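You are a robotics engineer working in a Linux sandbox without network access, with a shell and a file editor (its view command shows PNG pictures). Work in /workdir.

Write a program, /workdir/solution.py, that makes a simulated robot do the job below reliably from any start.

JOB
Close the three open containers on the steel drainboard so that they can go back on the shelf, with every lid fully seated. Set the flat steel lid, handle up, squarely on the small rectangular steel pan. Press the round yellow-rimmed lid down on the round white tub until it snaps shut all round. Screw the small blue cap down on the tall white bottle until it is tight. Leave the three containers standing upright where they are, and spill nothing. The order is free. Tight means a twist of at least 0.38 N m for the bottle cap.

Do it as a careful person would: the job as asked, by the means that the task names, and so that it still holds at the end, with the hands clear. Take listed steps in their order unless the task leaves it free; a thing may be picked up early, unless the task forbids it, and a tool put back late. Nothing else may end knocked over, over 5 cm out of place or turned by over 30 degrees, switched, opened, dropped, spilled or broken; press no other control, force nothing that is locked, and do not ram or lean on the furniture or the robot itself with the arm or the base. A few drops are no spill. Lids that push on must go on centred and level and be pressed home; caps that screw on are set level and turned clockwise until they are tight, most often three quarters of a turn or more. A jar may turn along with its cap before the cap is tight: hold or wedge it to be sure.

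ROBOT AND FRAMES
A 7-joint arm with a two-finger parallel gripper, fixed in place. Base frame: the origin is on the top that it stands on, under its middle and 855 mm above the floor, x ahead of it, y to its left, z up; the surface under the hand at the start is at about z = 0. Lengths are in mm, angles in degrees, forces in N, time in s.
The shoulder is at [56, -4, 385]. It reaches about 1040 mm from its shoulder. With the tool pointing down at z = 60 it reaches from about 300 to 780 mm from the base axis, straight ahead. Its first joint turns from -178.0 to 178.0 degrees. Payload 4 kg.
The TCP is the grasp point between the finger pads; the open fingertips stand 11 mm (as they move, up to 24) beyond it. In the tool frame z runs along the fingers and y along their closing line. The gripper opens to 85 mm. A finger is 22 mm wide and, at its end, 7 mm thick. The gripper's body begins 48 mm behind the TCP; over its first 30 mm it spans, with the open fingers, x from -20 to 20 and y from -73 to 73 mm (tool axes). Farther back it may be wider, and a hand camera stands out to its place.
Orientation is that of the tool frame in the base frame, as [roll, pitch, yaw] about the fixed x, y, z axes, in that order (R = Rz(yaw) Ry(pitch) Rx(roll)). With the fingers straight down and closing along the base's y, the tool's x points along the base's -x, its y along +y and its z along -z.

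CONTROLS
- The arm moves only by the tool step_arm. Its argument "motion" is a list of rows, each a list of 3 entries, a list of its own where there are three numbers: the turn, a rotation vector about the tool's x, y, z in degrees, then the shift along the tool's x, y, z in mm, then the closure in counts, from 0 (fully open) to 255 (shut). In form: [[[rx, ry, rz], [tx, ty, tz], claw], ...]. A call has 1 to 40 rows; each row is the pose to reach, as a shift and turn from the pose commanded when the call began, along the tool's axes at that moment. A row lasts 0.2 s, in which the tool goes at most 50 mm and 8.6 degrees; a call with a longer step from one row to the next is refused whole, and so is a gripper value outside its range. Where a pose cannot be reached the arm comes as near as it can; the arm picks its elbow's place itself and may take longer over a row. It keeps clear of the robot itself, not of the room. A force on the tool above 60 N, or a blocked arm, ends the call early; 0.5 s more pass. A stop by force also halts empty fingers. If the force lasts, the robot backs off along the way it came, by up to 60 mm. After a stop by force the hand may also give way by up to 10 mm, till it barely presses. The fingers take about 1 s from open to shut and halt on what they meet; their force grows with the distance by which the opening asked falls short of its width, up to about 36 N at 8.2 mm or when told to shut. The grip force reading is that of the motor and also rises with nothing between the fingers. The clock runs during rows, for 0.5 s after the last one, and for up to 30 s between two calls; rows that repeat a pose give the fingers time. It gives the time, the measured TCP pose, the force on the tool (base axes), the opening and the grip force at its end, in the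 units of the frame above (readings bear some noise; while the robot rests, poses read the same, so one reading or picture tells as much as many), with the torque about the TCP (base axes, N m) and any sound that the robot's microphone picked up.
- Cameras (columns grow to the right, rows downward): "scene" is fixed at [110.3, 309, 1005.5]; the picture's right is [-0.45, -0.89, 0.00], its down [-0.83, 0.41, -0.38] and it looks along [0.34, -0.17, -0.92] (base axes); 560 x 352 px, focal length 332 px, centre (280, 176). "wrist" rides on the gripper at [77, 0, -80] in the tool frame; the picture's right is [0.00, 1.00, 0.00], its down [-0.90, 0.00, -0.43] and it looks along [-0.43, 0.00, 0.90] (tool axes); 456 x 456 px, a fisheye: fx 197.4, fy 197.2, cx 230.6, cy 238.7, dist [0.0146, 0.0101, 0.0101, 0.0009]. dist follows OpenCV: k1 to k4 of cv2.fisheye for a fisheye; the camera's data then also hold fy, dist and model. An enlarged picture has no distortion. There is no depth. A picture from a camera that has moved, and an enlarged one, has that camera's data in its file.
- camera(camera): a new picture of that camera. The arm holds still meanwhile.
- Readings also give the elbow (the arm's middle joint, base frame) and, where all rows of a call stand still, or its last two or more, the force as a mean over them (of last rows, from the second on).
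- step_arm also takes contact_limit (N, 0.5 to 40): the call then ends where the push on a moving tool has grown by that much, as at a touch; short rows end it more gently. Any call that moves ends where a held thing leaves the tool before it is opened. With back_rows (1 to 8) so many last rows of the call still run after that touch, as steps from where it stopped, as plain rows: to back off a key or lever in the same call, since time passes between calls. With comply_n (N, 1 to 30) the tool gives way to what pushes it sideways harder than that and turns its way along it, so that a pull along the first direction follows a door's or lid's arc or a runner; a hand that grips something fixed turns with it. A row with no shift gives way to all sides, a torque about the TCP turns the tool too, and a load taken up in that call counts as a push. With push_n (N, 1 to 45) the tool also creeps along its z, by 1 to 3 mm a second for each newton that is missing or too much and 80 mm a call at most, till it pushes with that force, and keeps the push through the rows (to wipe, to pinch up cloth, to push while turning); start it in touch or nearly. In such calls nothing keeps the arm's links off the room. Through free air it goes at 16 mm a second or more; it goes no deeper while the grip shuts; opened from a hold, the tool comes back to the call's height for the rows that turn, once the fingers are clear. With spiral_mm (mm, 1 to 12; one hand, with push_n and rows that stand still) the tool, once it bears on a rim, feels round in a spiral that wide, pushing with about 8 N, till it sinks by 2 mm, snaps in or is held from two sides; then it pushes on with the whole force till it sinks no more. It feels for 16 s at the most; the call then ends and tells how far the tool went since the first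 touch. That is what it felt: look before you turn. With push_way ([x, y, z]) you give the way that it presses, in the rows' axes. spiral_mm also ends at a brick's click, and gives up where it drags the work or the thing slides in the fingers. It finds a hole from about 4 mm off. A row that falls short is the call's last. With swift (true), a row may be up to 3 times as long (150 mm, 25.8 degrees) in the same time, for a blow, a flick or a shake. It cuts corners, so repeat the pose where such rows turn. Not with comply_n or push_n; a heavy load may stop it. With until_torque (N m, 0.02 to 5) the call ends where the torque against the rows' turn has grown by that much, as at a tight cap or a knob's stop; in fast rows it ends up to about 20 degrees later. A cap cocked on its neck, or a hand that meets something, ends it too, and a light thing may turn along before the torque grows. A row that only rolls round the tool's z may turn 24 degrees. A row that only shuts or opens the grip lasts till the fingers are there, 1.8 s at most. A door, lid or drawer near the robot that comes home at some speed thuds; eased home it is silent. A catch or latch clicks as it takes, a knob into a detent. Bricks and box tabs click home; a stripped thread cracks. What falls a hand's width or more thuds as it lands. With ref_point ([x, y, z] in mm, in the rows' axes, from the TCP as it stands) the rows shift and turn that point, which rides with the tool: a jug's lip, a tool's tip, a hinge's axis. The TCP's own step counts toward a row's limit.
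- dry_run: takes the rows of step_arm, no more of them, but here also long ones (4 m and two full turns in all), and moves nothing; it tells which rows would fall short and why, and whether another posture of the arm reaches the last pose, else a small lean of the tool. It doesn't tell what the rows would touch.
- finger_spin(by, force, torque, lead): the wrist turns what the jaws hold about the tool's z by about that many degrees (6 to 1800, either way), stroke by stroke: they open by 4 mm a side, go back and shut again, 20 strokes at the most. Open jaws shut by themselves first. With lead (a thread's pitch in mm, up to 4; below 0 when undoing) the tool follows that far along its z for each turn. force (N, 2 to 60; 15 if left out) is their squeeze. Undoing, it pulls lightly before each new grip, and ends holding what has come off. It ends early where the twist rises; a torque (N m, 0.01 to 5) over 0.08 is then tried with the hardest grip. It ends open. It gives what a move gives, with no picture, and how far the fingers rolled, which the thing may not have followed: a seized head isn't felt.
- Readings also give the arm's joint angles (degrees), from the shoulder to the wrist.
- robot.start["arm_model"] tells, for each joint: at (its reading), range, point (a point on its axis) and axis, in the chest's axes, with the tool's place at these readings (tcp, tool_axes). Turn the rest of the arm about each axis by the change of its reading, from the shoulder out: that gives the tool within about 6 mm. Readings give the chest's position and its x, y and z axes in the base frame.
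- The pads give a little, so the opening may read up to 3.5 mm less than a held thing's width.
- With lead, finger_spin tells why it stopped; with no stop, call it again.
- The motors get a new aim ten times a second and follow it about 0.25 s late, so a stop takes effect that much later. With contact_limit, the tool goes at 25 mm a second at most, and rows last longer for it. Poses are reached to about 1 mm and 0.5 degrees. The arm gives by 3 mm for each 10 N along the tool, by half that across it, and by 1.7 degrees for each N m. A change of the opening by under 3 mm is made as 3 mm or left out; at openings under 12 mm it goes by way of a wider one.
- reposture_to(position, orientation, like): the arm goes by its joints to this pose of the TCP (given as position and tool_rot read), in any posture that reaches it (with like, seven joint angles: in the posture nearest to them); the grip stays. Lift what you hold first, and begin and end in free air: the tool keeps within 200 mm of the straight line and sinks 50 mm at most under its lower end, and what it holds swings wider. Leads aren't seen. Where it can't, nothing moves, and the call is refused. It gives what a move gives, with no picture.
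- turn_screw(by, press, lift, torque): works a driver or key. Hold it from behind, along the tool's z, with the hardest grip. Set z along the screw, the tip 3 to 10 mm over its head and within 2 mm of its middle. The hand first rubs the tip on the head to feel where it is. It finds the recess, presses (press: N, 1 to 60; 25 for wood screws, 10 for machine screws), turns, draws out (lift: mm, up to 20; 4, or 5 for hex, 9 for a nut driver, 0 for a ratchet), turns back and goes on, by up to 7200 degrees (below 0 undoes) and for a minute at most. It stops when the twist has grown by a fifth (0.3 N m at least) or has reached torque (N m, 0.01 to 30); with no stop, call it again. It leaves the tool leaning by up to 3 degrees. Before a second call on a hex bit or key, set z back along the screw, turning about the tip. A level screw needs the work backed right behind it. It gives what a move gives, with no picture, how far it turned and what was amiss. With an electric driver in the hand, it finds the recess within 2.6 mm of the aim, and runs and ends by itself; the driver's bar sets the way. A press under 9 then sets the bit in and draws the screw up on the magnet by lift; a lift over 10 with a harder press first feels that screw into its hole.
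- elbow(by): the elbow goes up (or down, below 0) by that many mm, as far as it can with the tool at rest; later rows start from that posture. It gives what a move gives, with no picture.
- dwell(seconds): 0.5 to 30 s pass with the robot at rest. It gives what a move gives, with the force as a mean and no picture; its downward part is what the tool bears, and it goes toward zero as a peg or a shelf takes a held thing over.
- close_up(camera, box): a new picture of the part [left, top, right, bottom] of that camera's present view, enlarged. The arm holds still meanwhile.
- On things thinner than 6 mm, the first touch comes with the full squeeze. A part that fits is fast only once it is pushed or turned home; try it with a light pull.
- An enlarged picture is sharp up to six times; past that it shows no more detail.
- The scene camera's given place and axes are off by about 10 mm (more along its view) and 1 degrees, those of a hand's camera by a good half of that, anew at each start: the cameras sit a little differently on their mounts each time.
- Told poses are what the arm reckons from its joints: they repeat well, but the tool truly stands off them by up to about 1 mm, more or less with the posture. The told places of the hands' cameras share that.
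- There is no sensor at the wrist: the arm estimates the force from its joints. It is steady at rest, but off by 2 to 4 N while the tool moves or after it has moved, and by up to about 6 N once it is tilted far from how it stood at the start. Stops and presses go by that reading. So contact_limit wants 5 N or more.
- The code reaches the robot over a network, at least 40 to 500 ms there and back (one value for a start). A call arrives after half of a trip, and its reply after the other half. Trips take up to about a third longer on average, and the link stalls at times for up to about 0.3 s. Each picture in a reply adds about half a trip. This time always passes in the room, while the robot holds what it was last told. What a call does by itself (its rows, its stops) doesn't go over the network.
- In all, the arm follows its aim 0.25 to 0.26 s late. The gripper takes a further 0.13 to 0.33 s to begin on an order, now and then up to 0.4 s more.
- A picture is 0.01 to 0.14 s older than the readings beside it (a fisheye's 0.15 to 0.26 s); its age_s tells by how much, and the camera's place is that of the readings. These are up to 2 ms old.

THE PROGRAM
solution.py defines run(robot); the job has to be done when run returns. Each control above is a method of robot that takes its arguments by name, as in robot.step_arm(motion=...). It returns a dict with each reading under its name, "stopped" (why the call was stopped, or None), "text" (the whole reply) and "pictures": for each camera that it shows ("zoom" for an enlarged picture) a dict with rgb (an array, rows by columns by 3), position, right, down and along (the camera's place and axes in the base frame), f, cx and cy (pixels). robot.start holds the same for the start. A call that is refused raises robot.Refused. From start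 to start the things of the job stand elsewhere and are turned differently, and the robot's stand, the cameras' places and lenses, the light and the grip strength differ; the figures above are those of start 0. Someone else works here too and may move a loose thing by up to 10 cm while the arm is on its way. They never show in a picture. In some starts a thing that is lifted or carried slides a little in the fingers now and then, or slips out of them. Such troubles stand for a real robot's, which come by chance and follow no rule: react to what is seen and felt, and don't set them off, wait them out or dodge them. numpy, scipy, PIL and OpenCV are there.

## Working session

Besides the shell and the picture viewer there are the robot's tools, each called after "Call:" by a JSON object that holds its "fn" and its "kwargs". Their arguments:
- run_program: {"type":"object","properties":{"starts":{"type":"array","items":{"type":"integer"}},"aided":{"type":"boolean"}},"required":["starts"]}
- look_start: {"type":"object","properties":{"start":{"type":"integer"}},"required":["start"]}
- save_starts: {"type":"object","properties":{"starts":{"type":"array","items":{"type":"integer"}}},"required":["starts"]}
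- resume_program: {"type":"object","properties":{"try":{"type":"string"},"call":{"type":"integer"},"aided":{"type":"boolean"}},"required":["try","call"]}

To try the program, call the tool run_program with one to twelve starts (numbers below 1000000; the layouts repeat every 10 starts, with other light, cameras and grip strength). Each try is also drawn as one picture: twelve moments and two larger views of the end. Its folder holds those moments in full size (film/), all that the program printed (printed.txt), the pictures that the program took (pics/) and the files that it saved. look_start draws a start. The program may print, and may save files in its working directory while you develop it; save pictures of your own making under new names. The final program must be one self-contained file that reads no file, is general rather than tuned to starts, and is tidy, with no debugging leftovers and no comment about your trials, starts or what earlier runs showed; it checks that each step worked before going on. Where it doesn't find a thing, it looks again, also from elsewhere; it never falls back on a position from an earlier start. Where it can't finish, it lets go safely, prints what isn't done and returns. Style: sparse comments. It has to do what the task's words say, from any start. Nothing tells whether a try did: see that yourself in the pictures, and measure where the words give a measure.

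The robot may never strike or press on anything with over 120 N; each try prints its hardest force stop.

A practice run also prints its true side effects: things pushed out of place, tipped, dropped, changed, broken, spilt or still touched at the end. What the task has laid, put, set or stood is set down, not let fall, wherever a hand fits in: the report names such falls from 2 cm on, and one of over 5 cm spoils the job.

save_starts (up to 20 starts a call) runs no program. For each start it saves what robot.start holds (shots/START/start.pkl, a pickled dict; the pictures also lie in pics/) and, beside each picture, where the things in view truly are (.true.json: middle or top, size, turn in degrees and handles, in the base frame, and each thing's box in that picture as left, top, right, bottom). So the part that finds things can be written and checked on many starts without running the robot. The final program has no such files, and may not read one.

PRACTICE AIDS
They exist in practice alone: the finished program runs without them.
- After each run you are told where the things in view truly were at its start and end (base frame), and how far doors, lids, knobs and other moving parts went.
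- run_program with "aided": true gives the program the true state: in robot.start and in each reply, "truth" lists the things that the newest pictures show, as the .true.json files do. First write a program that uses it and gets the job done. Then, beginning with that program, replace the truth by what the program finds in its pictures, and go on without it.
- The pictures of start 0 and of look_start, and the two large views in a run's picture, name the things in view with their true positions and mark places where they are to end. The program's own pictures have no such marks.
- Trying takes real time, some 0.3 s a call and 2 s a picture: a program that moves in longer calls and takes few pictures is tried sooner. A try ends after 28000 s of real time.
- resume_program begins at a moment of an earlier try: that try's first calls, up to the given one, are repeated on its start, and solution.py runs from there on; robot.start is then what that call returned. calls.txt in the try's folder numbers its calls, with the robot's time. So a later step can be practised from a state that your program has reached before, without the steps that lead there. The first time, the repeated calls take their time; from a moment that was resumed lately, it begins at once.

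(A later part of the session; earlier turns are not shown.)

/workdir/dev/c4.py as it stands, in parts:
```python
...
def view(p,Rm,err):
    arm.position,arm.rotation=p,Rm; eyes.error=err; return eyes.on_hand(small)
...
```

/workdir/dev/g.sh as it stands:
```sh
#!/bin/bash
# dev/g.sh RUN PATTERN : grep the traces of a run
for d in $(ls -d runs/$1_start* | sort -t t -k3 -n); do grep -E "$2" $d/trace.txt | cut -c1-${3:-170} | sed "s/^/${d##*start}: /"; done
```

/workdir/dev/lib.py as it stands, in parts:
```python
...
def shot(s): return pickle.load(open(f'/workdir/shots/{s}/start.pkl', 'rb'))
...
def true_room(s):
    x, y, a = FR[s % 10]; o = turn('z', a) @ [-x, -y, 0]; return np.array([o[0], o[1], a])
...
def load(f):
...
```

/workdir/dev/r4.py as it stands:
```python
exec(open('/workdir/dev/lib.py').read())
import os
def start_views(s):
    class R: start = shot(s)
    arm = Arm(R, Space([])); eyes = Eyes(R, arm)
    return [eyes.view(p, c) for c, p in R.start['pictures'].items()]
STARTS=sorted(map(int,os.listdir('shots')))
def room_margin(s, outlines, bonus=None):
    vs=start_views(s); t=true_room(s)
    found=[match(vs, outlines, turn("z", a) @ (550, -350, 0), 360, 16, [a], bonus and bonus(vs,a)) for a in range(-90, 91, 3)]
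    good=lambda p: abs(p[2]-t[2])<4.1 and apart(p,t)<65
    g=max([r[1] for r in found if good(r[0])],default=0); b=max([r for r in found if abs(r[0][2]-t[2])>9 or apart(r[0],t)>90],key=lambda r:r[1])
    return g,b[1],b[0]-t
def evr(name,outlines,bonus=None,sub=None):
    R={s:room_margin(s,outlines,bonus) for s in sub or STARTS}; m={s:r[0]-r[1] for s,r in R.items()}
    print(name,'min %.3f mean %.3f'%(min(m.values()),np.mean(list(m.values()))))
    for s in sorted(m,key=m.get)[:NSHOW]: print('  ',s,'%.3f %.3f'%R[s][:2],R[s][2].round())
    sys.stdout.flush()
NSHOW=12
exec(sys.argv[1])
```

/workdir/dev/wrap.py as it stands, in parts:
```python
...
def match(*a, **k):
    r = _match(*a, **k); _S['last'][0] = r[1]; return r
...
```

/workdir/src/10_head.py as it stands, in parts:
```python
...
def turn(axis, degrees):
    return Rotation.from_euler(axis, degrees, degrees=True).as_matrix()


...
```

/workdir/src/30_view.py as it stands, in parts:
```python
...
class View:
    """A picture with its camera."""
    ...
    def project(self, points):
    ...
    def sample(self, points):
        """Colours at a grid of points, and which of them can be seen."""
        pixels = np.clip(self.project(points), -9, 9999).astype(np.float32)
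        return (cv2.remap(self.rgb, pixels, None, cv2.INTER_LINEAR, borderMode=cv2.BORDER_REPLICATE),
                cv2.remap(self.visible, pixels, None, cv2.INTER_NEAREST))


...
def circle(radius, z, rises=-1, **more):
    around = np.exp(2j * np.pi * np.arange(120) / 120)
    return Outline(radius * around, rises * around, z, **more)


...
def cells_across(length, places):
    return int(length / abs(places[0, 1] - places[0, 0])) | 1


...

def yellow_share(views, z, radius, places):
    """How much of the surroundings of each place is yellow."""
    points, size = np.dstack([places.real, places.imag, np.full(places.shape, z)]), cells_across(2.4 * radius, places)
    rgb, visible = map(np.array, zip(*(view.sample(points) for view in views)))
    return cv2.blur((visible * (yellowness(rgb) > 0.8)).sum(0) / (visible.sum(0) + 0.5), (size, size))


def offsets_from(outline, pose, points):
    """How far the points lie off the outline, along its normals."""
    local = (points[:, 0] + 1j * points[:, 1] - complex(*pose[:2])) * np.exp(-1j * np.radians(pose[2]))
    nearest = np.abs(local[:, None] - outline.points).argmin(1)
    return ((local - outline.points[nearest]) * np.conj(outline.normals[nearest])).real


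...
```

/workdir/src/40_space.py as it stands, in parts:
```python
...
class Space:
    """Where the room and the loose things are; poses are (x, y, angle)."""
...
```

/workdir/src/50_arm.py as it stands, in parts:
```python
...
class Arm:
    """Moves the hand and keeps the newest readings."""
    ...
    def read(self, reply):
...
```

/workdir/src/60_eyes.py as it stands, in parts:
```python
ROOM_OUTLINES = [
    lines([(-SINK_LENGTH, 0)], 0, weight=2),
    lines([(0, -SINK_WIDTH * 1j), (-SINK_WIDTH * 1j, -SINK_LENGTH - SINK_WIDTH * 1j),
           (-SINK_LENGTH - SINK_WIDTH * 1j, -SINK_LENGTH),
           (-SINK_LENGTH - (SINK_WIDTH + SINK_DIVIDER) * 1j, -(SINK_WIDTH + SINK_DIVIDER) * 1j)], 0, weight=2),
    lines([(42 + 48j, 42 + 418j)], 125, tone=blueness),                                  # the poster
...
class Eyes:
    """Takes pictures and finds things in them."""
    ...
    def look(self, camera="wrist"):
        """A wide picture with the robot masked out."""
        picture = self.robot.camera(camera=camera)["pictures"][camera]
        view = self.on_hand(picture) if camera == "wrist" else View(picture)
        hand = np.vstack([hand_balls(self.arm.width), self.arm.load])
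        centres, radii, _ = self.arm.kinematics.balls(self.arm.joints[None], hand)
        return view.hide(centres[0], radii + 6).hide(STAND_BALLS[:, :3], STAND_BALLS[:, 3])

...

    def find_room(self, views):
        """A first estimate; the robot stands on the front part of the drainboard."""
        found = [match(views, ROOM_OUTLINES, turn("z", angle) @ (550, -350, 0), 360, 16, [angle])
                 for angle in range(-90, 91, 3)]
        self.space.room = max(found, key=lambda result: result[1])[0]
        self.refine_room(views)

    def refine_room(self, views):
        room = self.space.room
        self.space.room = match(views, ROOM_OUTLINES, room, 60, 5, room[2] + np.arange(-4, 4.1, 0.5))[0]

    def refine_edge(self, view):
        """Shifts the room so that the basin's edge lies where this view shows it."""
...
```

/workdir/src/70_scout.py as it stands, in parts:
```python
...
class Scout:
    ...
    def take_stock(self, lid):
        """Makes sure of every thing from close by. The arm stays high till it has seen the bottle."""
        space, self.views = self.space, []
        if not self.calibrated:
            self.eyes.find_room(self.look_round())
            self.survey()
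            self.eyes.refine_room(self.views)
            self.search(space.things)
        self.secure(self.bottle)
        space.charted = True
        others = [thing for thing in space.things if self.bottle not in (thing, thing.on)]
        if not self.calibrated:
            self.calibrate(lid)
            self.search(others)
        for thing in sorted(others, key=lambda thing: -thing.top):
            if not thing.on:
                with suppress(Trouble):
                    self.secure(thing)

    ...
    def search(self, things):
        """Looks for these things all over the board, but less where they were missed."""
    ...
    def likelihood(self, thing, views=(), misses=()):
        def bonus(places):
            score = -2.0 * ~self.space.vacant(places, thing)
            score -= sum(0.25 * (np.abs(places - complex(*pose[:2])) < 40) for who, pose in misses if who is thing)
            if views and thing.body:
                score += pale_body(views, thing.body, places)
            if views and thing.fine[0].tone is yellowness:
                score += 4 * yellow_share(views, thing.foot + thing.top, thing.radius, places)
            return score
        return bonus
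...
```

Call:
{"fn": "run_program", "kwargs": {"starts": [1019,2048,29,9,2099,2078,2089,38,2088,16,2001,2007], "aided": true}}

```text
start 1019: the program ran to its end; ended at 16 s after 7 calls; force stops 0; side effects: none; picture: runs/052_start1019/film.png
truly, at the start (base frame, mm): steel pan lid middle [385.0, 153.0, 18.0], turned 69.0 degrees; sixth size steel pan middle [559.0, -30.0, 33.0], turned 20.0 degrees; soda crystals tub middle [383.0, -192.0, 54.0], turned 167.0 degrees; pot detergent bottle middle [291.0, -390.0, 119.0], turned -92.0 degrees
truly, at the end (base frame, mm): steel pan lid middle [385.0, 153.0, 18.0], turned 69.0 degrees; sixth size steel pan middle [559.0, -30.0, 33.0], turned 20.0 degrees; soda crystals tub middle [383.0, -192.0, 54.0], turned 167.0 degrees; pot detergent bottle middle [291.0, -390.0, 119.0], turned -92.0 degrees
[532. 192.  46.] [   3.   -1.    6.    0.   -3.   -1. -260.] [0. 0. 0.]

start 2048: the program ran to its end; ended at 18 s after 7 calls; force stops 0; side effects: none; picture: runs/052_start2048/film.png
truly, at the start (base frame, mm): steel pan lid middle [391.0, 233.0, 18.0], turned 10.0 degrees; sixth size steel pan middle [633.0, -90.0, 33.0], turned 130.0 degrees; soda crystals tub middle [457.0, -180.0, 54.0], turned -111.0 degrees; pot detergent bottle middle [374.0, -366.0, 119.0], turned 30.0 degrees; bottle cap middle [325.0, 0.0, 9.0], turned -135.0 degrees
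truly, at the end (base frame, mm): steel pan lid middle [391.0, 233.0, 18.0], turned 10.0 degrees; sixth size steel pan middle [633.0, -90.0, 33.0], turned 130.0 degrees; soda crystals tub middle [457.0, -180.0, 54.0], turned -111.0 degrees; pot detergent bottle middle [374.0, -366.0, 119.0], turned 30.0 degrees; bottle cap middle [325.0, 0.0, 9.0], turned -135.0 degrees
[ 323. -529.  -45.] [ -6.  -1.  -9.   0.   2.  -1. 283.] [0. 1. 0.]

start 29: the program ran to its end; ended at 16 s after 7 calls; force stops 0; side effects: none; picture: runs/052_start29/film.png
truly, at the start (base frame, mm): steel pan lid middle [385.0, 153.0, 18.0], turned 69.0 degrees; sixth size steel pan middle [559.0, -30.0, 33.0], turned 20.0 degrees; soda crystals tub middle [383.0, -192.0, 54.0], turned 167.0 degrees; pot detergent bottle middle [291.0, -390.0, 119.0], turned -92.0 degrees; bottle cap middle [290.0, -35.0, 9.0], turned -135.0 degrees
truly, at the end (base frame, mm): steel pan lid middle [385.0, 153.0, 18.0], turned 69.0 degrees; sixth size steel pan middle [559.0, -30.0, 33.0], turned 20.0 degrees; soda crystals tub middle [383.0, -192.0, 54.0], turned 167.0 degrees; pot detergent bottle middle [291.0, -390.0, 119.0], turned -92.0 degrees; bottle cap middle [290.0, -35.0, 9.0], turned -135.0 degrees
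[ 294. -553.  -46.] [  -0.   -2.    2.    0.   -2.   -2. -259.] [ 0. -0. -1.]

start 9: the program ran to its end; ended at 17 s after 7 calls; force stops 0; side effects: none; picture: runs/052_start9/film.png
truly, at the start (base frame, mm): steel pan lid middle [385.0, 153.0, 18.0], turned 69.0 degrees; sixth size steel pan middle [559.0, -30.0, 33.0], turned 20.0 degrees; soda crystals tub middle [383.0, -192.0, 54.0], turned 167.0 degrees; pot detergent bottle middle [291.0, -390.0, 119.0], turned -92.0 degrees; left swing spout middle [100.0, -640.0, 201.0], turned to -38.0 degrees (shut -70.0, open 70.0); left mixer hot tap middle [180.0, -647.0, 158.0], turned to 0.0 degrees (shut 0.0, open 120.0); lid middle [224.0, -271.0, 5.0], turned -135.0 degrees
truly, at the end (base frame, mm): steel pan lid middle [385.0, 153.0, 18.0], turned 69.0 degrees; sixth size steel pan middle [559.0, -30.0, 33.0], turned 20.0 degrees; soda crystals tub middle [383.0, -192.0, 54.0], turned 167.0 degrees; pot detergent bottle middle [291.0, -390.0, 119.0], turned -92.0 degrees; left swing spout middle [100.0, -640.0, 201.0], turned to -38.0 degrees (shut -70.0, open 70.0); left mixer hot tap middle [180.0, -647.0, 158.0], turned to 0.0 degrees (shut 0.0, open 120.0); lid middle [224.0, -271.0, 5.0], turned -135.0 degrees
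truly, parts that move: left swing spout turns from -70 (shut) to 70 (open) degrees: -38 at the start, -38 to -38 on the way, -38 at the end; left mixer hot tap turns from 0 (shut) to 120 (open) degrees: 0 at the start, 0 to 0 on the way, 0 at the end
[ 291. -556.  -46.] [  1.  -0.   2.   0.  -0.   0. 231.] [1. 0. 1.]

start 2099: the program ran to its end; ended at 16 s after 7 calls; force stops 0; side effects: none; picture: runs/052_start2099/film.png
truly, at the start (base frame, mm): steel pan lid middle [385.0, 153.0, 18.0], turned 69.0 degrees; sixth size steel pan middle [559.0, -30.0, 33.0], turned 20.0 degrees; soda crystals tub middle [383.0, -192.0, 54.0], turned 167.0 degrees; pot detergent bottle middle [291.0, -390.0, 119.0], turned -92.0 degrees; lid middle [224.0, -271.0, 5.0], turned -135.0 degrees; left swing spout middle [100.0, -640.0, 201.0], turned to -38.0 degrees (shut -70.0, open 70.0); left mixer hot tap middle [180.0, -647.0, 158.0], turned to 0.0 degrees (shut 0.0, open 120.0); bottle cap middle [290.0, -35.0, 9.0], turned -135.0 degrees
truly, at the end (base frame, mm): steel pan lid middle [385.0, 153.0, 18.0], turned 69.0 degrees; sixth size steel pan middle [559.0, -30.0, 33.0], turned 20.0 degrees; soda crystals tub middle [383.0, -192.0, 54.0], turned 167.0 degrees; pot detergent bottle middle [291.0, -390.0, 119.0], turned -92.0 degrees; lid middle [224.0, -271.0, 5.0], turned -135.0 degrees; left swing spout middle [100.0, -640.0, 201.0], turned to -38.0 degrees (shut -70.0, open 70.0); left mixer hot tap middle [180.0, -647.0, 158.0], turned to 0.0 degrees (shut 0.0, open 120.0); bottle cap middle [290.0, -35.0, 9.0], turned -135.0 degrees
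truly, parts that move: left swing spout turns from -70 (shut) to 70 (open) degrees: -38 at the start, -38 to -38 on the way, -38 at the end; left mixer hot tap turns from 0 (shut) to 120 (open) degrees: 0 at the start, 0 to 0 on the way, 0 at the end
[ 286. -557.  -46.] [ -4.   0.  -4.  -0.   1.   0. 236.] [-0.  0. -1.]

start 2078: the program ran to its end; ended at 17 s after 7 calls; force stops 0; side effects: none; picture: runs/052_start2078/film.png
truly, at the start (base frame, mm): steel pan lid middle [391.0, 233.0, 18.0], turned 10.0 degrees; sixth size steel pan middle [633.0, -90.0, 33.0], turned 130.0 degrees; soda crystals tub middle [457.0, -180.0, 54.0], turned -111.0 degrees; pot detergent bottle middle [374.0, -366.0, 119.0], turned 30.0 degrees; left mixer hot tap middle [216.0, -612.0, 158.0], turned to 0.0 degrees (shut 0.0, open 120.0); left swing spout middle [136.0, -605.0, 201.0], turned to -38.0 degrees (shut -70.0, open 70.0); lid middle [265.0, -293.0, 5.0], turned -135.0 degrees
truly, at the end (base frame, mm): steel pan lid middle [391.0, 233.0, 18.0], turned 10.0 degrees; sixth size steel pan middle [633.0, -90.0, 33.0], turned 130.0 degrees; soda crystals tub middle [457.0, -180.0, 54.0], turned -111.0 degrees; pot detergent bottle middle [374.0, -366.0, 119.0], turned 30.0 degrees; left mixer hot tap middle [216.0, -612.0, 158.0], turned to 0.0 degrees (shut 0.0, open 120.0); left swing spout middle [136.0, -605.0, 201.0], turned to -38.0 degrees (shut -70.0, open 70.0); lid middle [265.0, -293.0, 5.0], turned -135.0 degrees
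truly, parts that move: left mixer hot tap turns from 0 (shut) to 120 (open) degrees: 0 at the start, 0 to 0 on the way, 0 at the end; left swing spout turns from -70 (shut) to 70 (open) degrees: -38 at the start, -38 to -38 on the way, -38 at the end
[ 321. -536.  -45.] [ -3.  -4.  -8.   0.   6.  -4. 205.] [ 0.  0. -0.]

start 2089: the program ran to its end; ended at 18 s after 7 calls; force stops 0; side effects: none; picture: runs/052_start2089/film.png
truly, at the start (base frame, mm): steel pan lid middle [385.0, 153.0, 18.0], turned 69.0 degrees; sixth size steel pan middle [559.0, -30.0, 33.0], turned 20.0 degrees; soda crystals tub middle [383.0, -192.0, 54.0], turned 167.0 degrees; pot detergent bottle middle [291.0, -390.0, 119.0], turned -92.0 degrees; left mixer hot tap middle [180.0, -647.0, 158.0], turned to 0.0 degrees (shut 0.0, open 120.0); lid middle [224.0, -271.0, 5.0], turned -135.0 degrees; left swing spout middle [100.0, -640.0, 201.0], turned to -38.0 degrees (shut -70.0, open 70.0)
truly, at the end (base frame, mm): steel pan lid middle [385.0, 153.0, 18.0], turned 69.0 degrees; sixth size steel pan middle [559.0, -30.0, 33.0], turned 20.0 degrees; soda crystals tub middle [383.0, -192.0, 54.0], turned 167.0 degrees; pot detergent bottle middle [291.0, -390.0, 119.0], turned -92.0 degrees; left mixer hot tap middle [180.0, -647.0, 158.0], turned to 0.0 degrees (shut 0.0, open 120.0); lid middle [224.0, -271.0, 5.0], turned -135.0 degrees; left swing spout middle [100.0, -640.0, 201.0], turned to -38.0 degrees (shut -70.0, open 70.0)
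truly, parts that move: left mixer hot tap turns from 0 (shut) to 120 (open) degrees: 0 at the start, 0 to 0 on the way, 0 at the end; left swing spout turns from -70 (shut) to 70 (open) degrees: -38 at the start, -38 to -38 on the way, -38 at the end
[ 280. -572.  -45.] [ -3.  -5. -10.  -0.   6.  -4. 207.] [ 1. -1.  1.]

start 38: the program ran to its end; ended at 18 s after 7 calls; force stops 0; side effects: none; picture: runs/052_start38/film.png
truly, at the start (base frame, mm): steel pan lid middle [391.0, 233.0, 18.0], turned 10.0 degrees; sixth size steel pan middle [633.0, -90.0, 33.0], turned 130.0 degrees; soda crystals tub middle [457.0, -180.0, 54.0], turned -111.0 degrees; pot detergent bottle middle [374.0, -366.0, 119.0], turned 30.0 degrees; bottle cap middle [325.0, 0.0, 9.0], turned -135.0 degrees
truly, at the end (base frame, mm): steel pan lid middle [391.0, 233.0, 18.0], turned 10.0 degrees; sixth size steel pan middle [633.0, -90.0, 33.0], turned 130.0 degrees; soda crystals tub middle [457.0, -180.0, 54.0], turned -111.0 degrees; pot detergent bottle middle [374.0, -366.0, 119.0], turned 30.0 degrees; bottle cap middle [325.0, 0.0, 9.0], turned -135.0 degrees
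[ 317. -519.  -46.] [ -3.  -2.  -6.  -0.   3.  -1. 271.] [ 0. -1.  0.]

start 2088: the program ran to its end; ended at 17 s after 7 calls; force stops 0; side effects: none; picture: runs/052_start2088/film.png
truly, at the start (base frame, mm): steel pan lid middle [391.0, 233.0, 18.0], turned 10.0 degrees; sixth size steel pan middle [633.0, -90.0, 33.0], turned 130.0 degrees; soda crystals tub middle [457.0, -180.0, 54.0], turned -111.0 degrees; pot detergent bottle middle [374.0, -366.0, 119.0], turned 30.0 degrees
truly, at the end (base frame, mm): steel pan lid middle [391.0, 233.0, 18.0], turned 10.0 degrees; sixth size steel pan middle [633.0, -90.0, 33.0], turned 130.0 degrees; soda crystals tub middle [457.0, -180.0, 54.0], turned -111.0 degrees; pot detergent bottle middle [374.0, -366.0, 119.0], turned 30.0 degrees
[ 327. -530.  -44.] [  -4.    6.    4.    0.   -5.   -3. -260.] [-1.  0. -0.]

start 16: the program ran to its end; ended at 17 s after 7 calls; force stops 0; side effects: none; picture: runs/052_start16/film.png
truly, at the start (base frame, mm): steel pan lid middle [121.0, 349.0, 18.0], turned 54.0 degrees; sixth size steel pan middle [543.0, 432.0, 33.0], turned -29.0 degrees; soda crystals tub middle [394.0, 219.0, 54.0], turned -178.0 degrees; pot detergent bottle middle [544.0, 170.0, 119.0], turned 141.0 degrees; bottle cap middle [280.0, 230.0, 9.0], turned -90.0 degrees; lid middle [400.0, 50.0, 5.0], turned -90.0 degrees
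truly, at the end (base frame, mm): steel pan lid middle [121.0, 349.0, 18.0], turned 54.0 degrees; sixth size steel pan middle [543.0, 432.0, 33.0], turned -29.0 degrees; soda crystals tub middle [394.0, 219.0, 54.0], turned -178.0 degrees; pot detergent bottle middle [544.0, 170.0, 119.0], turned 141.0 degrees; bottle cap middle [280.0, 230.0, 9.0], turned -90.0 degrees; lid middle [400.0, 50.0, 5.0], turned -90.0 degrees
[ 657. -152.    0.] [   2.   -0.    3.   -0.   -1.    0. -254.] [ 1. -1.  0.]

start 2001: the program ran to its end; ended at 17 s after 7 calls; force stops 0; side effects: none; picture: runs/052_start2001/film.png
truly, at the start (base frame, mm): steel pan lid middle [184.0, 315.0, 18.0], turned -96.0 degrees; sixth size steel pan middle [520.0, 347.0, 33.0], turned 23.0 degrees; soda crystals tub middle [597.0, 137.0, 54.0], turned 22.0 degrees; pot detergent bottle middle [346.0, 81.0, 119.0], turned -157.0 degrees
truly, at the end (base frame, mm): steel pan lid middle [184.0, 315.0, 18.0], turned -96.0 degrees; sixth size steel pan middle [520.0, 347.0, 33.0], turned 23.0 degrees; soda crystals tub middle [597.0, 137.0, 54.0], turned 22.0 degrees; pot detergent bottle middle [346.0, 81.0, 119.0], turned -157.0 degrees
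[ 672. -201.    1.] [  -5.    6.    4.    0.   -5.   -3. -249.] [ 0.  0. -0.]

start 2007: the program ran to its end; ended at 16 s after 7 calls; force stops 0; side effects: none; picture: runs/052_start2007/film.png
truly, at the start (base frame, mm): steel pan lid middle [197.0, 383.0, 18.0], turned 98.0 degrees; sixth size steel pan middle [499.0, 377.0, 33.0], turned -83.0 degrees; soda crystals tub middle [519.0, 202.0, 54.0], turned 87.0 degrees; pot detergent bottle middle [543.0, 38.0, 119.0], turned 51.0 degrees; bottle cap middle [230.0, 230.0, 9.0], turned -90.0 degrees
truly, at the end (base frame, mm): steel pan lid middle [197.0, 383.0, 18.0], turned 98.0 degrees; sixth size steel pan middle [499.0, 377.0, 33.0], turned -83.0 degrees; soda crystals tub middle [519.0, 202.0, 54.0], turned 87.0 degrees; pot detergent bottle middle [543.0, 38.0, 119.0], turned 51.0 degrees; bottle cap middle [230.0, 230.0, 9.0], turned -90.0 degrees
[ 606. -149.    0.] [   6.   -0.    7.    0.   -1.   -0. -250.] [ 0. -0. -1.]
```

```bash
cd /workdir && cat > dev/r5.py <<'E'
exec(open('/workdir/dev/lib.py').read())
def pano(f):
    V=[]
    for p,m,pl,ax in pickle.load(open(f,'rb')):
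        v=View(p); v.visible=m.astype(np.float32); v.place,v.axes=pl,ax; V.append(v)
    return V
P={int(f.split('start')[1].split('/')[0]):pano(f) for f in sorted(glob.glob('runs/05*/views.pkl'))}
def draw(vs,poses,outlines):
    ims=[]
    for v in vs:
        im=v.rgb[...,::-1].astype(np.uint8).copy()
        for pose,col in zip(poses,((0,255,0),(0,0,255))):
            for o in outlines:
                z=complex(*pose[:2])+o.points[::4]*np.exp(1j*np.radians(pose[2]))
                for x,y in v.project(np.column_stack([z.real,z.imag,np.full(len(z),o.z)])):
                    if 0<=x<im.shape[1] and 0<=y<im.shape[0] and v.visible[int(y),int(x)]: cv2.circle(im,(int(x),int(y)),1,col,-1)
        ims.append(cv2.resize(im,(560,456)) if im.shape[1]==560 else cv2.copyMakeBorder(im,0,0,52,52,0))
    cv2.imwrite('/tmp/a.png',np.vstack([np.hstack(ims[:2]),np.hstack(ims[2:])]))
exec(sys.argv[1])
E
python dev/r5.py "
for s in (1019,29,2048):
  for pose in (true_room(s),np.array([532,192,46.])):
    p,sc=match(P[s],ROOM_OUTLINES,pose,32,16,[pose[2]]); print(s,p,round(sc,2),[round(match(P[s],[o],p,16,16,[p[2]])[1],2) for o in ROOM_OUTLINES])
draw(P[1019],[true_room(9),np.array([532,192,46.])],ROOM_OUTLINES)"
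```

```text
1019 [ 284.26 -529.44  -45.  ] 0.17 [np.float64(0.12), np.float64(0.04), np.float64(0.32), np.float64(0.35), np.float64(0.22), np.float64(0.43)]
1019 [548. 192.  46.] 0.2 [np.float64(0.36), np.float64(0.13), np.float64(0.18), np.float64(0.12), np.float64(0.4), np.float64(-0.01)]
29 [ 300.26 -545.44  -45.  ] 0.32 [np.float64(0.31), np.float64(0.29), np.float64(0.56), np.float64(0.47), np.float64(0.35), np.float64(0.47)]
29 [564. 208.  46.] 0.23 [np.float64(0.32), np.float64(0.28), np.float64(0.3), np.float64(0.07), np.float64(0.41), np.float64(-0.0)]
2048 [ 335.61 -526.09  -45.  ] 0.31 [np.float64(0.26), np.float64(0.25), np.float64(0.48), np.float64(0.37), np.float64(0.27), np.float64(0.5)]
2048 [500. 160.  46.] 0.14 [np.float64(0.27), np.float64(0.11), np.float64(0.2), np.float64(0.23), np.float64(0.29), np.float64(-0.0)]
```

View /tmp/a.png

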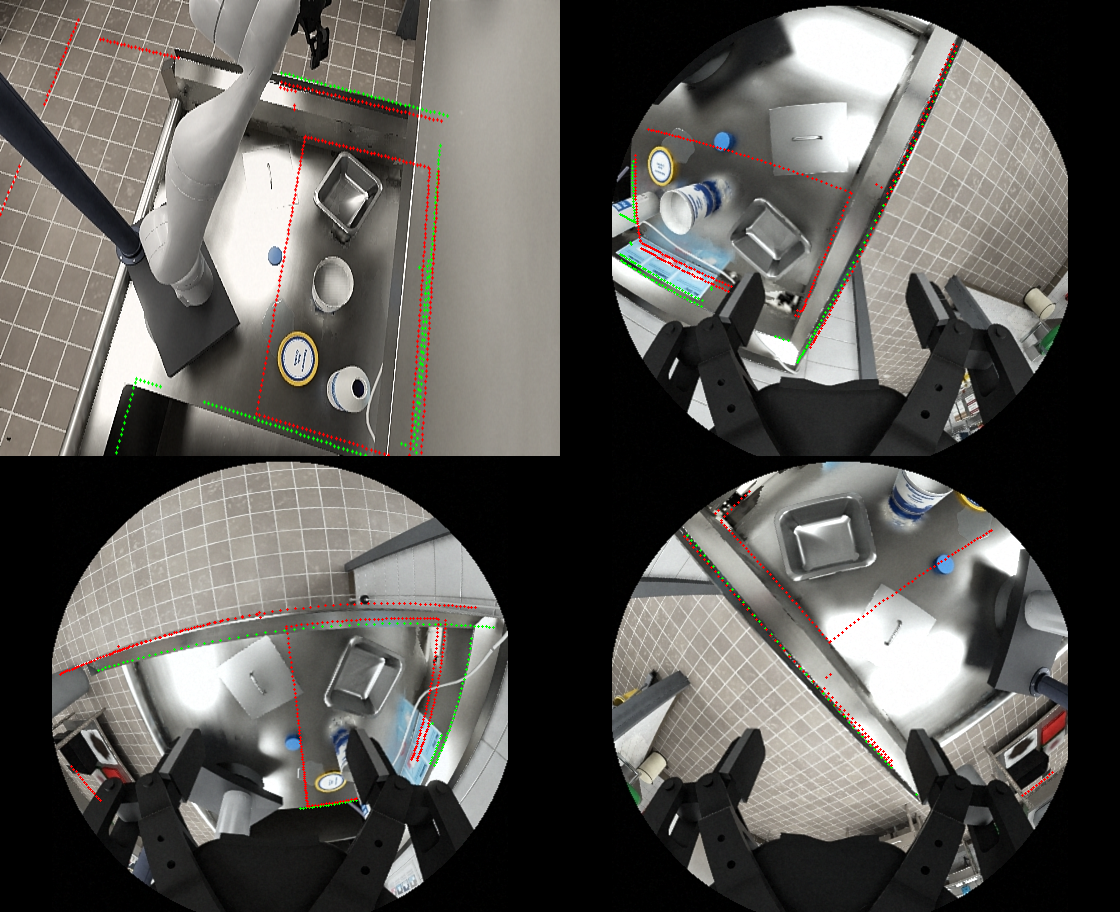

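```bash
cd /workdir && python - <<'E'
p='src/30_view.py'; s=open(p).read()
old=s[s.index('def yellow_share('):s.index('def offsets_from(')]
new='''def tinted(views, places, z, tone, least):
    """The share of the views in which each place has that colour."""
    points = np.dstack([places.real, places.imag, np.full(places.shape, z)])
    rgb, visible = map(np.array, zip(*(view.sample(points) for view in views)))
    return (visible * (tone(rgb) > least)).sum(0) / (visible.sum(0) + 0.5)


'''
s=s.replace(old,new); open(p,'w').write(s)
p='src/70_scout.py'; s=open(p).read()
s=s.replace('''                score += 4 * yellow_share(views, thing.foot + thing.top, thing.radius, places)
''','''                size = cells_across(2.4 * thing.radius, places)
                score += 4 * cv2.blur(tinted(views, places, thing.foot + thing.top, yellowness, 0.8), (size, size))
''')
open(p,'w').write(s)
p='dev/r4.py'; s=open(p).read()
s=s.replace("""    class R: start = shot(s)
    arm = Arm(R, Space([])); eyes = Eyes(R, arm)
    return [eyes.view(p, c) for c, p in R.start['pictures'].items()]""","""    if s < 0: return P[-s]
    class R:
        start = shot(s)
        def camera(camera): return R.start
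    arm = Arm(R, Space([])); eyes = Eyes(R, arm)
    return [eyes.look(c) for c in R.start['pictures']]""").replace("t=true_room(s)","t=true_room(abs(s))").replace("import os","import os\nexec(open('dev/r5.py').read().split('\\n',1)[1].replace('exec(sys.argv[1])',''))")
s=s.replace("NSHOW=12","""NSHOW=6
def poster(w,least=0.35):
    def b(vs,a):
        spots=(42+1j*np.linspace(70,400,7))*np.exp(1j*np.radians(a))
        return lambda places: w*np.mean([tinted(vs,places+spot,75,blueness,least) for spot in spots],0)
    return b
HARD=[1019,2048,29,9,2099,2078,16,2089,38,2088,0,1,2,3,4,5,6,7]""")
open(p,'w').write(s)
E
(python dev/r4.py "evr('pano 0',ROOM_OUTLINES,None,[-s for s in P]); evr('pano .3',ROOM_OUTLINES,poster(.3),[-s for s in P]); evr('pano .6',ROOM_OUTLINES,poster(.6),[-s for s in P])" > /tmp/o1 & python dev/r4.py "evr('shot .3',ROOM_OUTLINES,poster(.3),HARD); evr('shot .6',ROOM_OUTLINES,poster(.6),HARD)" > /tmp/o2; wait); cat /tmp/o1 /tmp/o2
```

```text
pano 0 min -0.017 mean 0.138
   -1019 0.176 0.194 [248. 768.  93.]
   -29 0.331 0.253 [288. 767.  90.]
   -9 0.339 0.220 [114. -32.  12.]
   -2048 0.315 0.192 [-58.   2. -12.]
   -2078 0.363 0.230 [ 47. -51.  12.]
   -2089 0.384 0.231 [ 82. -16.  12.]
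pano .3 min 0.036 mean 0.208
   -1019 0.296 0.261 [82.  0. 12.]
   -29 0.546 0.384 [108.   2.  21.]
   -2007 0.565 0.387 [45. 46. 12.]
   -2048 0.507 0.322 [-58.  18. -12.]
   -9 0.555 0.354 [ 50. -16.  12.]
   -2088 0.533 0.330 [ 63. -19.  12.]
pano .6 min 0.041 mean 0.251
   -1019 0.426 0.386 [82.  0. 12.]
   -2007 0.733 0.563 [45. 46. 12.]
   -29 0.762 0.592 [108.   2.  21.]
   -2048 0.699 0.481 [63. -3. 12.]
   -2088 0.688 0.452 [ 47. -51.  12.]
   -9 0.779 0.531 [ 50. -16.  12.]
shot .3 min -0.192 mean 0.139
   1019 0.000 0.192 [-46. 125.   3.]
   2048 0.292 0.237 [ 31. -51.  12.]
   9 0.468 0.364 [ 66. -32.  12.]
   2099 0.507 0.402 [ 66. -32.  12.]
   29 0.432 0.322 [ 34. -48.  12.]
   2089 0.411 0.297 [ -8.  86. -15.]
shot .6 min -0.307 mean 0.168
   1019 0.000 0.307 [-46. 125.   3.]
   2048 0.414 0.357 [ 31. -51.  12.]
   2089 0.588 0.486 [ -8.  86. -15.]
   29 0.632 0.522 [ 34. -48.  12.]
   9 0.691 0.560 [ 92. -14.  21.]
   2078 0.750 0.607 [ 46. -20.  15.]
```

```bash
cd /workdir && python - <<'E'
p='src/60_eyes.py'; s=open(p).read()
old=s[s.index('    def find_room('):s.index('    def refine_room(')]
new='''    def find_room(self, views):
        """The robot stands on the front part of the drainboard, facing the blue poster more or less."""
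        def poster(angle):
            spots = (42 + 1j * np.linspace(70, 400, 7)) * np.exp(1j * np.radians(angle))
            return lambda places: 0.3 * np.mean([tinted(views, places + spot, 75, blueness, 0.35) for spot in spots], 0)

        found = [match(views, ROOM_OUTLINES, turn("z", angle) @ (550, -350, 0), 360, 16, [angle], poster(angle))
                 for angle in range(-90, 91, 3)]
        self.space.room = max(found, key=lambda result: result[1])[0]
        self.refine_room(views)

'''
s=s.replace(old,new); open(p,'w').write(s)
p='src/70_scout.py'; s=open(p).read()
s=s.replace('''            self.eyes.refine_room(self.views)
            self.search(space.things)''','''            self.eyes.find_room(self.views)
            self.search(space.things)''',1)
open(p,'w').write(s)
E
cat > dev/r6.py <<'E'
exec(open('/workdir/dev/r4.py').read().replace('exec(sys.argv[1])\n',''))
class A: pass
me=A(); me.space=A(); me.refine_room=lambda v:Eyes.refine_room(me,v)
if sys.argv[1]=='p':
    for s in P: Eyes.find_room(me,P[s]); print(s,(me.space.room-true_room(s)).round(1),end='; ',flush=True)
else:
    for f in sorted(glob.glob('runs/04[89]_*/log.pkl')):
        s=int(f.split('start')[1].split('/')[0]); e=[e for e in pickle.load(open(f,'rb')) if e['reach']=='search'][0]; vs=[]
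        for p,m in e['views']: v=View(p); v.visible=m.astype(np.float32); vs.append(v)
        P[s]=vs; g,b,d=room_margin(-s,ROOM_OUTLINES,poster(.3)); print(s,round(g,2),round(b,2),d.round(),end='; ',flush=True)
E
(python dev/r6.py p > /tmp/o1 & python dev/r6.py s > /tmp/o2; wait); cat /tmp/o1; echo; cat /tmp/o2
```

```text
1019 [-0.3 -0.5  0. ]; 16 [ 9. -6.  0.]; 2001 [25. -5.  1.]; 2007 [ 8.6 -2.7  0. ]; 2048 [ 3.8 -3.3  0. ]; 2078 [-2.2 -9.3 -0.5]; 2088 [ 7.8 -4.3  1.5]; 2089 [ -3.8 -11.    0. ]; 2099 [ 2.2  4.  -0.5]; 29 [ 9.7  8.5 -1.5]; 38 [3.8 6.7 0. ]; 9 [ 7.2  9.  -0.5]; 
1007 0.56 0.37 [77. 30. 12.]; 1008 0.51 0.34 [ 47. -35.  12.]; 1009 0.64 0.49 [ 66. -32.  12.]; 1016 0.64 0.41 [43. 14. 12.]; 25 0.6 0.36 [59. 46. 12.]; 31 0.69 0.48 [75. 32. 12.]; 32 0.59 0.38 [59. 46. 12.]; 33 0.61 0.39 [75. 30. 12.]; 34 0.64 0.45 [75. 30. 12.]; 35 0.55 0.36 [59. 46. 12.]; 37 0.49 0.36 [77. 14. 12.]; 39 0.62 0.34 [ 34. -32.  12.]; 1007 0.57 0.38 [61. 46. 12.]; 1010 0.62 0.42 [75. 30. 12.]; 1013 0.58 0.4 [-55.  -7. -12.]; 1014 0.57 0.41 [59. 14. 12.]; 1015 0.61 0.41 [75. 30. 12.]; 1017 0.55 0.39 [77. 14. 12.]; 1018 0.52 0.43 [ 79. -35.  12.]; 1019 0 0.15 [312. 832.  93.]; 1022 0.56 0.37 [43. 30. 12.]; 1061 0.45 0.29 [43. 64. 12.]; 25 0.59 0.36 [59. 46. 12.]; 34 0.64 0.44 [75. 30. 12.]; 
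```

```bash
cd /workdir && dev/g.sh 049 '  press .*\].*\].*\].*\]' 120 | awk 'NR%3==1'; for s in 1022 1061 1010 1013; do echo == $s; sed -n '/== run_cap/,$p' runs/049_start$s/trace.txt | grep -v sight | cut -c1-140 | head -24; done
```

```text
25:   press [590.3 270.4 136. ] [ -3.2  -2.5 -10. ] [-0.4 -0.2 -0.4] [ 3.   0.3 14.5]
34:   press [459.6 169.9 135.9] [ -2.4  -1.3 -10. ] [-0.1  0.  -0.5] [-3.   1.7 21.1]
1007:   press [555.1 210.2 135. ] [ -2.3  -0.9 -10. ] [ 0.1 -0.1 -0.4] [-2.5 -2.3 19.4]
1010:   press [429.2 173.3 134.8] [ -2.   -1.2 -10. ] [ 0.   0.  -0.5] [-1.7 -0.8 22.3]
1013:   press [469.1 126.8 135. ] [ -2.2  -0.4 -10. ] [ 0.   0.  -0.5] [-2.4 -0.5 19.5]
1014:   press [448.8 254.2 135.1] [ -1.9  -2.1 -10. ] [-0.1 -0.1 -0.5] [ 0.8 -1.6 21.2]
1015:   press [590.7 268.6 135.1] [ -3.2  -2.4 -10. ] [-0.2 -0.1 -0.3] [ 1.2 -0.1 15.4]
1017:   press [560.  201.4 134.8] [ -2.4  -1.9 -10. ] [-0.1 -0.2 -0.4] [ 0.2 -2.7 16.3]
1018:   press [ 498.5 -180.4  136. ] [ -3.2   0.7 -10. ] [-0.1  0.1 -0.4] [-0.8 -0.4 19.2]
1022:   press [487.4 177.3 135.8] [ -2.5  -1.8 -10. ] [-0.1 -0.1 -0.4] [-1.6 -0.6 20.5]
1061:   press [637.7 134.2 134.9] [ -3.6  -0.8 -10. ] [-0.2  0.  -0.4] [ 1.  -0.1 13.9]
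== 1022
  == run_cap_down: turned 249 cap [582.0, 67.0, 232.0] tilt 0 bottle [582.0, 67.0] yaw -96.0
[440] t712 tighten_cap
flat touch True [0.6 0.3 0.2] [-1.9  1.1 -1.3] [ -90.   -96.8 -100.1  125.    20.8   -6.9 -121.4] [160.4]
  push [ 0.5  0.8 20.7] [564.2  78.5 254.5] 35.7
  push [-0.6  2.  37.7] [564.   78.5 254. ] 35.7
  push [ 4.   1.1 51.1] [563.4  78.7 253.5] 35.7
swung [-0.8 -0.4 51.2] [ 3.   3.9 -1.4] 36.3 None
swung [ 1.8 -2.4 47.3] [ 7.1  4.7 -1.5] 35.1 None
  push [-0.8 -0.8 51.6] [571.2  82.6 253.5] 35.1
swung [-5.  -3.2 50.2] [10.9  6.2 -1.4] 27.9 None
  push [ 1.8 -2.3 38.7] [574.8  83.5 254.1] 31.5
  push [-0.3 -1.8 28.5] [575.   83.4 254.4] 31.5
  push [ 0.7 -1.  20.1] [574.8  83.2 254.5] 31.5
  push [ 1.3 -1.6  9.6] [574.6  83.  254.9] 31.5
  [471] step_arm [] stopped in row 3: the held thing left the tool; the commanded pose is now the measured one [574.3, 83.0, 255.6] 35.1
  push [-1.5 -0.5  0.7] [575.   82.4 258.6] 35.7
  == tighten_cap: turned 259 cap [582.0, 67.0, 232.0] tilt 0 bottle [582.0, 67.0] yaw -97.0
All three containers are closed.
calls 474 time 768.7 cpu 71
== 1061
  == run_cap_down: turned 244 cap [345.0, 83.0, 232.0] tilt 0 bottle [345.0, 83.0] yaw -168.0
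[406] t661 tighten_cap
flat touch True [0.2 0.3 0.6] [-2.   1.1  4.2] [  91.6   60.9   28.2  117.5   36.4   69.9 -157.3] [283.4]
  push [-0.9  4.  22.6] [335.6 101.3 254.7] 35.6
  push [-1.3  7.6 42.7] [335.2 101.5 254. ] 35.6
  push [ 3.5  4.3 45.6] [335.  101.8 253.7] 35.6
  push [ 3.   0.6 44. ] [334.9 101.9 253.6] 35.6
  push [ 1.6  2.1 43.9] [335.1 102.  253.5] 35.6
swung [-0.7 -1.  46.1] [ 4.5  2.9 -1.8] 36.1 None
swung [ 0.6  3.8 47.8] [ 8.6  6.5 -1.7] 30.0 None
swung [ 3.5  1.9 50.8] [11.8  6.3 -1.9] 39.5 None
  push [-5.2  1.  44.9] [348.9 108.5 253.7] 33.9
  push [-1.4 -2.9 33.4] [348.1 108.7 253.9] 33.9
  push [-0.4 -1.5 20.3] [348.3 108.3 254.5] 33.9
  [434] step_arm [] stopped in row 4: the held thing left the tool; the commanded pose is now the measured one [348.9, 108.8, 255.4] 33.6
  push [3.  2.2 2.3] [348.7 107.8 260.6] 33.6
  push [3.1 0.9 2.6] [349.6 108.4 263.2] 33.6
  !! moved pot detergent bottle [345.0, 83.0, 119.0] [342.0, 86.0, 119.0]
  == tighten_cap: turned 260 cap [342.0, 86.0, 232.0] tilt 0 bottle [342.0, 86.0] yaw 177.0
All three containers are closed.
calls 438 time 707.4 cpu 66
== 1010
  == run_cap_down: turned 245 cap [594.0, 82.0, 232.0] tilt 0 bottle [594.0, 82.0] yaw 175.0
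[366] t670 tighten_cap
flat touch True [ 0.2 -0.   0.7] [ 1.1 -1.7 -2.3] [ 87.9  98.5  76.9 138.7  -5.2 -37.5 -97.1] [185.3]
  push [-2.   1.2 19.3] [573.2  87.5 255.1] 34.7
  push [ 1.9  0.3 36.2] [572.8  87.5 254.5] 34.7
  push [ 0.4  0.8 49. ] [572.6  87.4 254.2] 34.7
  push [ 0.9  0.6 53. ] [572.6  87.5 254. ] 34.7
  [393] step_arm [] stopped in row 2: the force on the tool passed its limit at 60 N (the readings are from after the stop); the c [574.0, 9
swung [-0.5 -2.8  6.2] [ 0.9  3.8 -0.7] 34.7 stopped in row 2: the force on the tool passed its limit at 60 N (the readings are from after t
  push [-2.2  0.7 22.8] [574.   91.3 253.9] 34.7
  push [ 0.   2.7 42.3] [573.6  91.3 253.2] 34.7
  push [ 0.8  1.5 52. ] [573.5  91.4 252.9] 34.7
swung [ 2.4 -2.4 52.8] [ 4.   5.8 -2.2] 34.7 None
swung [ 3.7 -6.5 50.9] [ 8.1  6.2 -2. ] 34.7 None
swung [ 4.1 -9.3 46.3] [12.1  6.8 -1.5] 34.7 None
  push [ 5.3 -6.8 38.9] [586.2  93.7 253.6] 34.4
  push [ 2.4 -3.7 29. ] [587.1  93.5 254. ] 34.7
  push [ 2.1 -2.3 18.6] [587.3  93.4 254.5] 34.7
  push [0.8 0.9 9. ] [588.   92.7 255.1] 34.7
  push [ 3.  -0.3  3.2] [588.8  93.2 256. ] 34.7
  push [0.4 0.1 3.1] [589.2  93.  257.5] 34.7
  == tighten_cap: turned 262 cap [593.0, 82.0, 232.0] tilt 0 bottle [593.0, 82.0] yaw 173.0
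All three containers are closed.
calls 407 time 738.6 cpu 58
== 1013
  == run_cap_down: turned 248 cap [559.0, -63.0, 232.0] tilt 0 bottle [559.0, -63.0] yaw 173.0
[369] t716 tighten_cap
flat touch True [-0.3 -0.4  0.2] [ 4.4  0.3 -2.3] [  82.2   98.2   79.1  130.9   35.8   -6.6 -138.6] [230.5]
  push [ 0.5  1.5 18.9] [543.1 -48.4 254.6] 35.6
  push [ 2.7  1.2 38. ] [542.9 -48.2 253.9] 35.6
  push [ 1.2  2.5 49.2] [542.8 -48.1 253.6] 35.6
  push [ 1.6  2.  52.1] [542.8 -48.1 253.5] 35.6
swung [-0.4  3.  52.8] [ 2.1  2.3 -1.6] 31.6 None
swung [-1.5  0.4 51.4] [ 7.1  3.4 -1.8] 36.4 None
swung [-5.7 -1.3 50.1] [11.5  4.1 -1.6] 34.1 None
  push [-0.2 -3.6 38.4] [554.7 -43.8 253.6] 33.1
  push [-0.7 -1.5 28. ] [554.5 -44.1 253.9] 33.1
  push [ 0.2 -2.2 17.6] [554.3 -44.2 254.3] 32.8
  push [ 1.3 -1.8  8.5] [553.9 -44.3 254.7] 32.0
  [397] step_arm [] stopped in row 3: the held thing left the tool; the commanded pose is now the measured one [554.4, -44.7, 255.2] 34.8
  push [-0.4 -0.4 -1.6] [554.3 -44.8 258.3] 34.8
  == tighten_cap: turned 262 cap [558.0, -62.0, 232.0] tilt 0 bottle [558.0, -62.0] yaw 170.0
All three containers are closed.
calls 400 time 773.1 cpu 61
```

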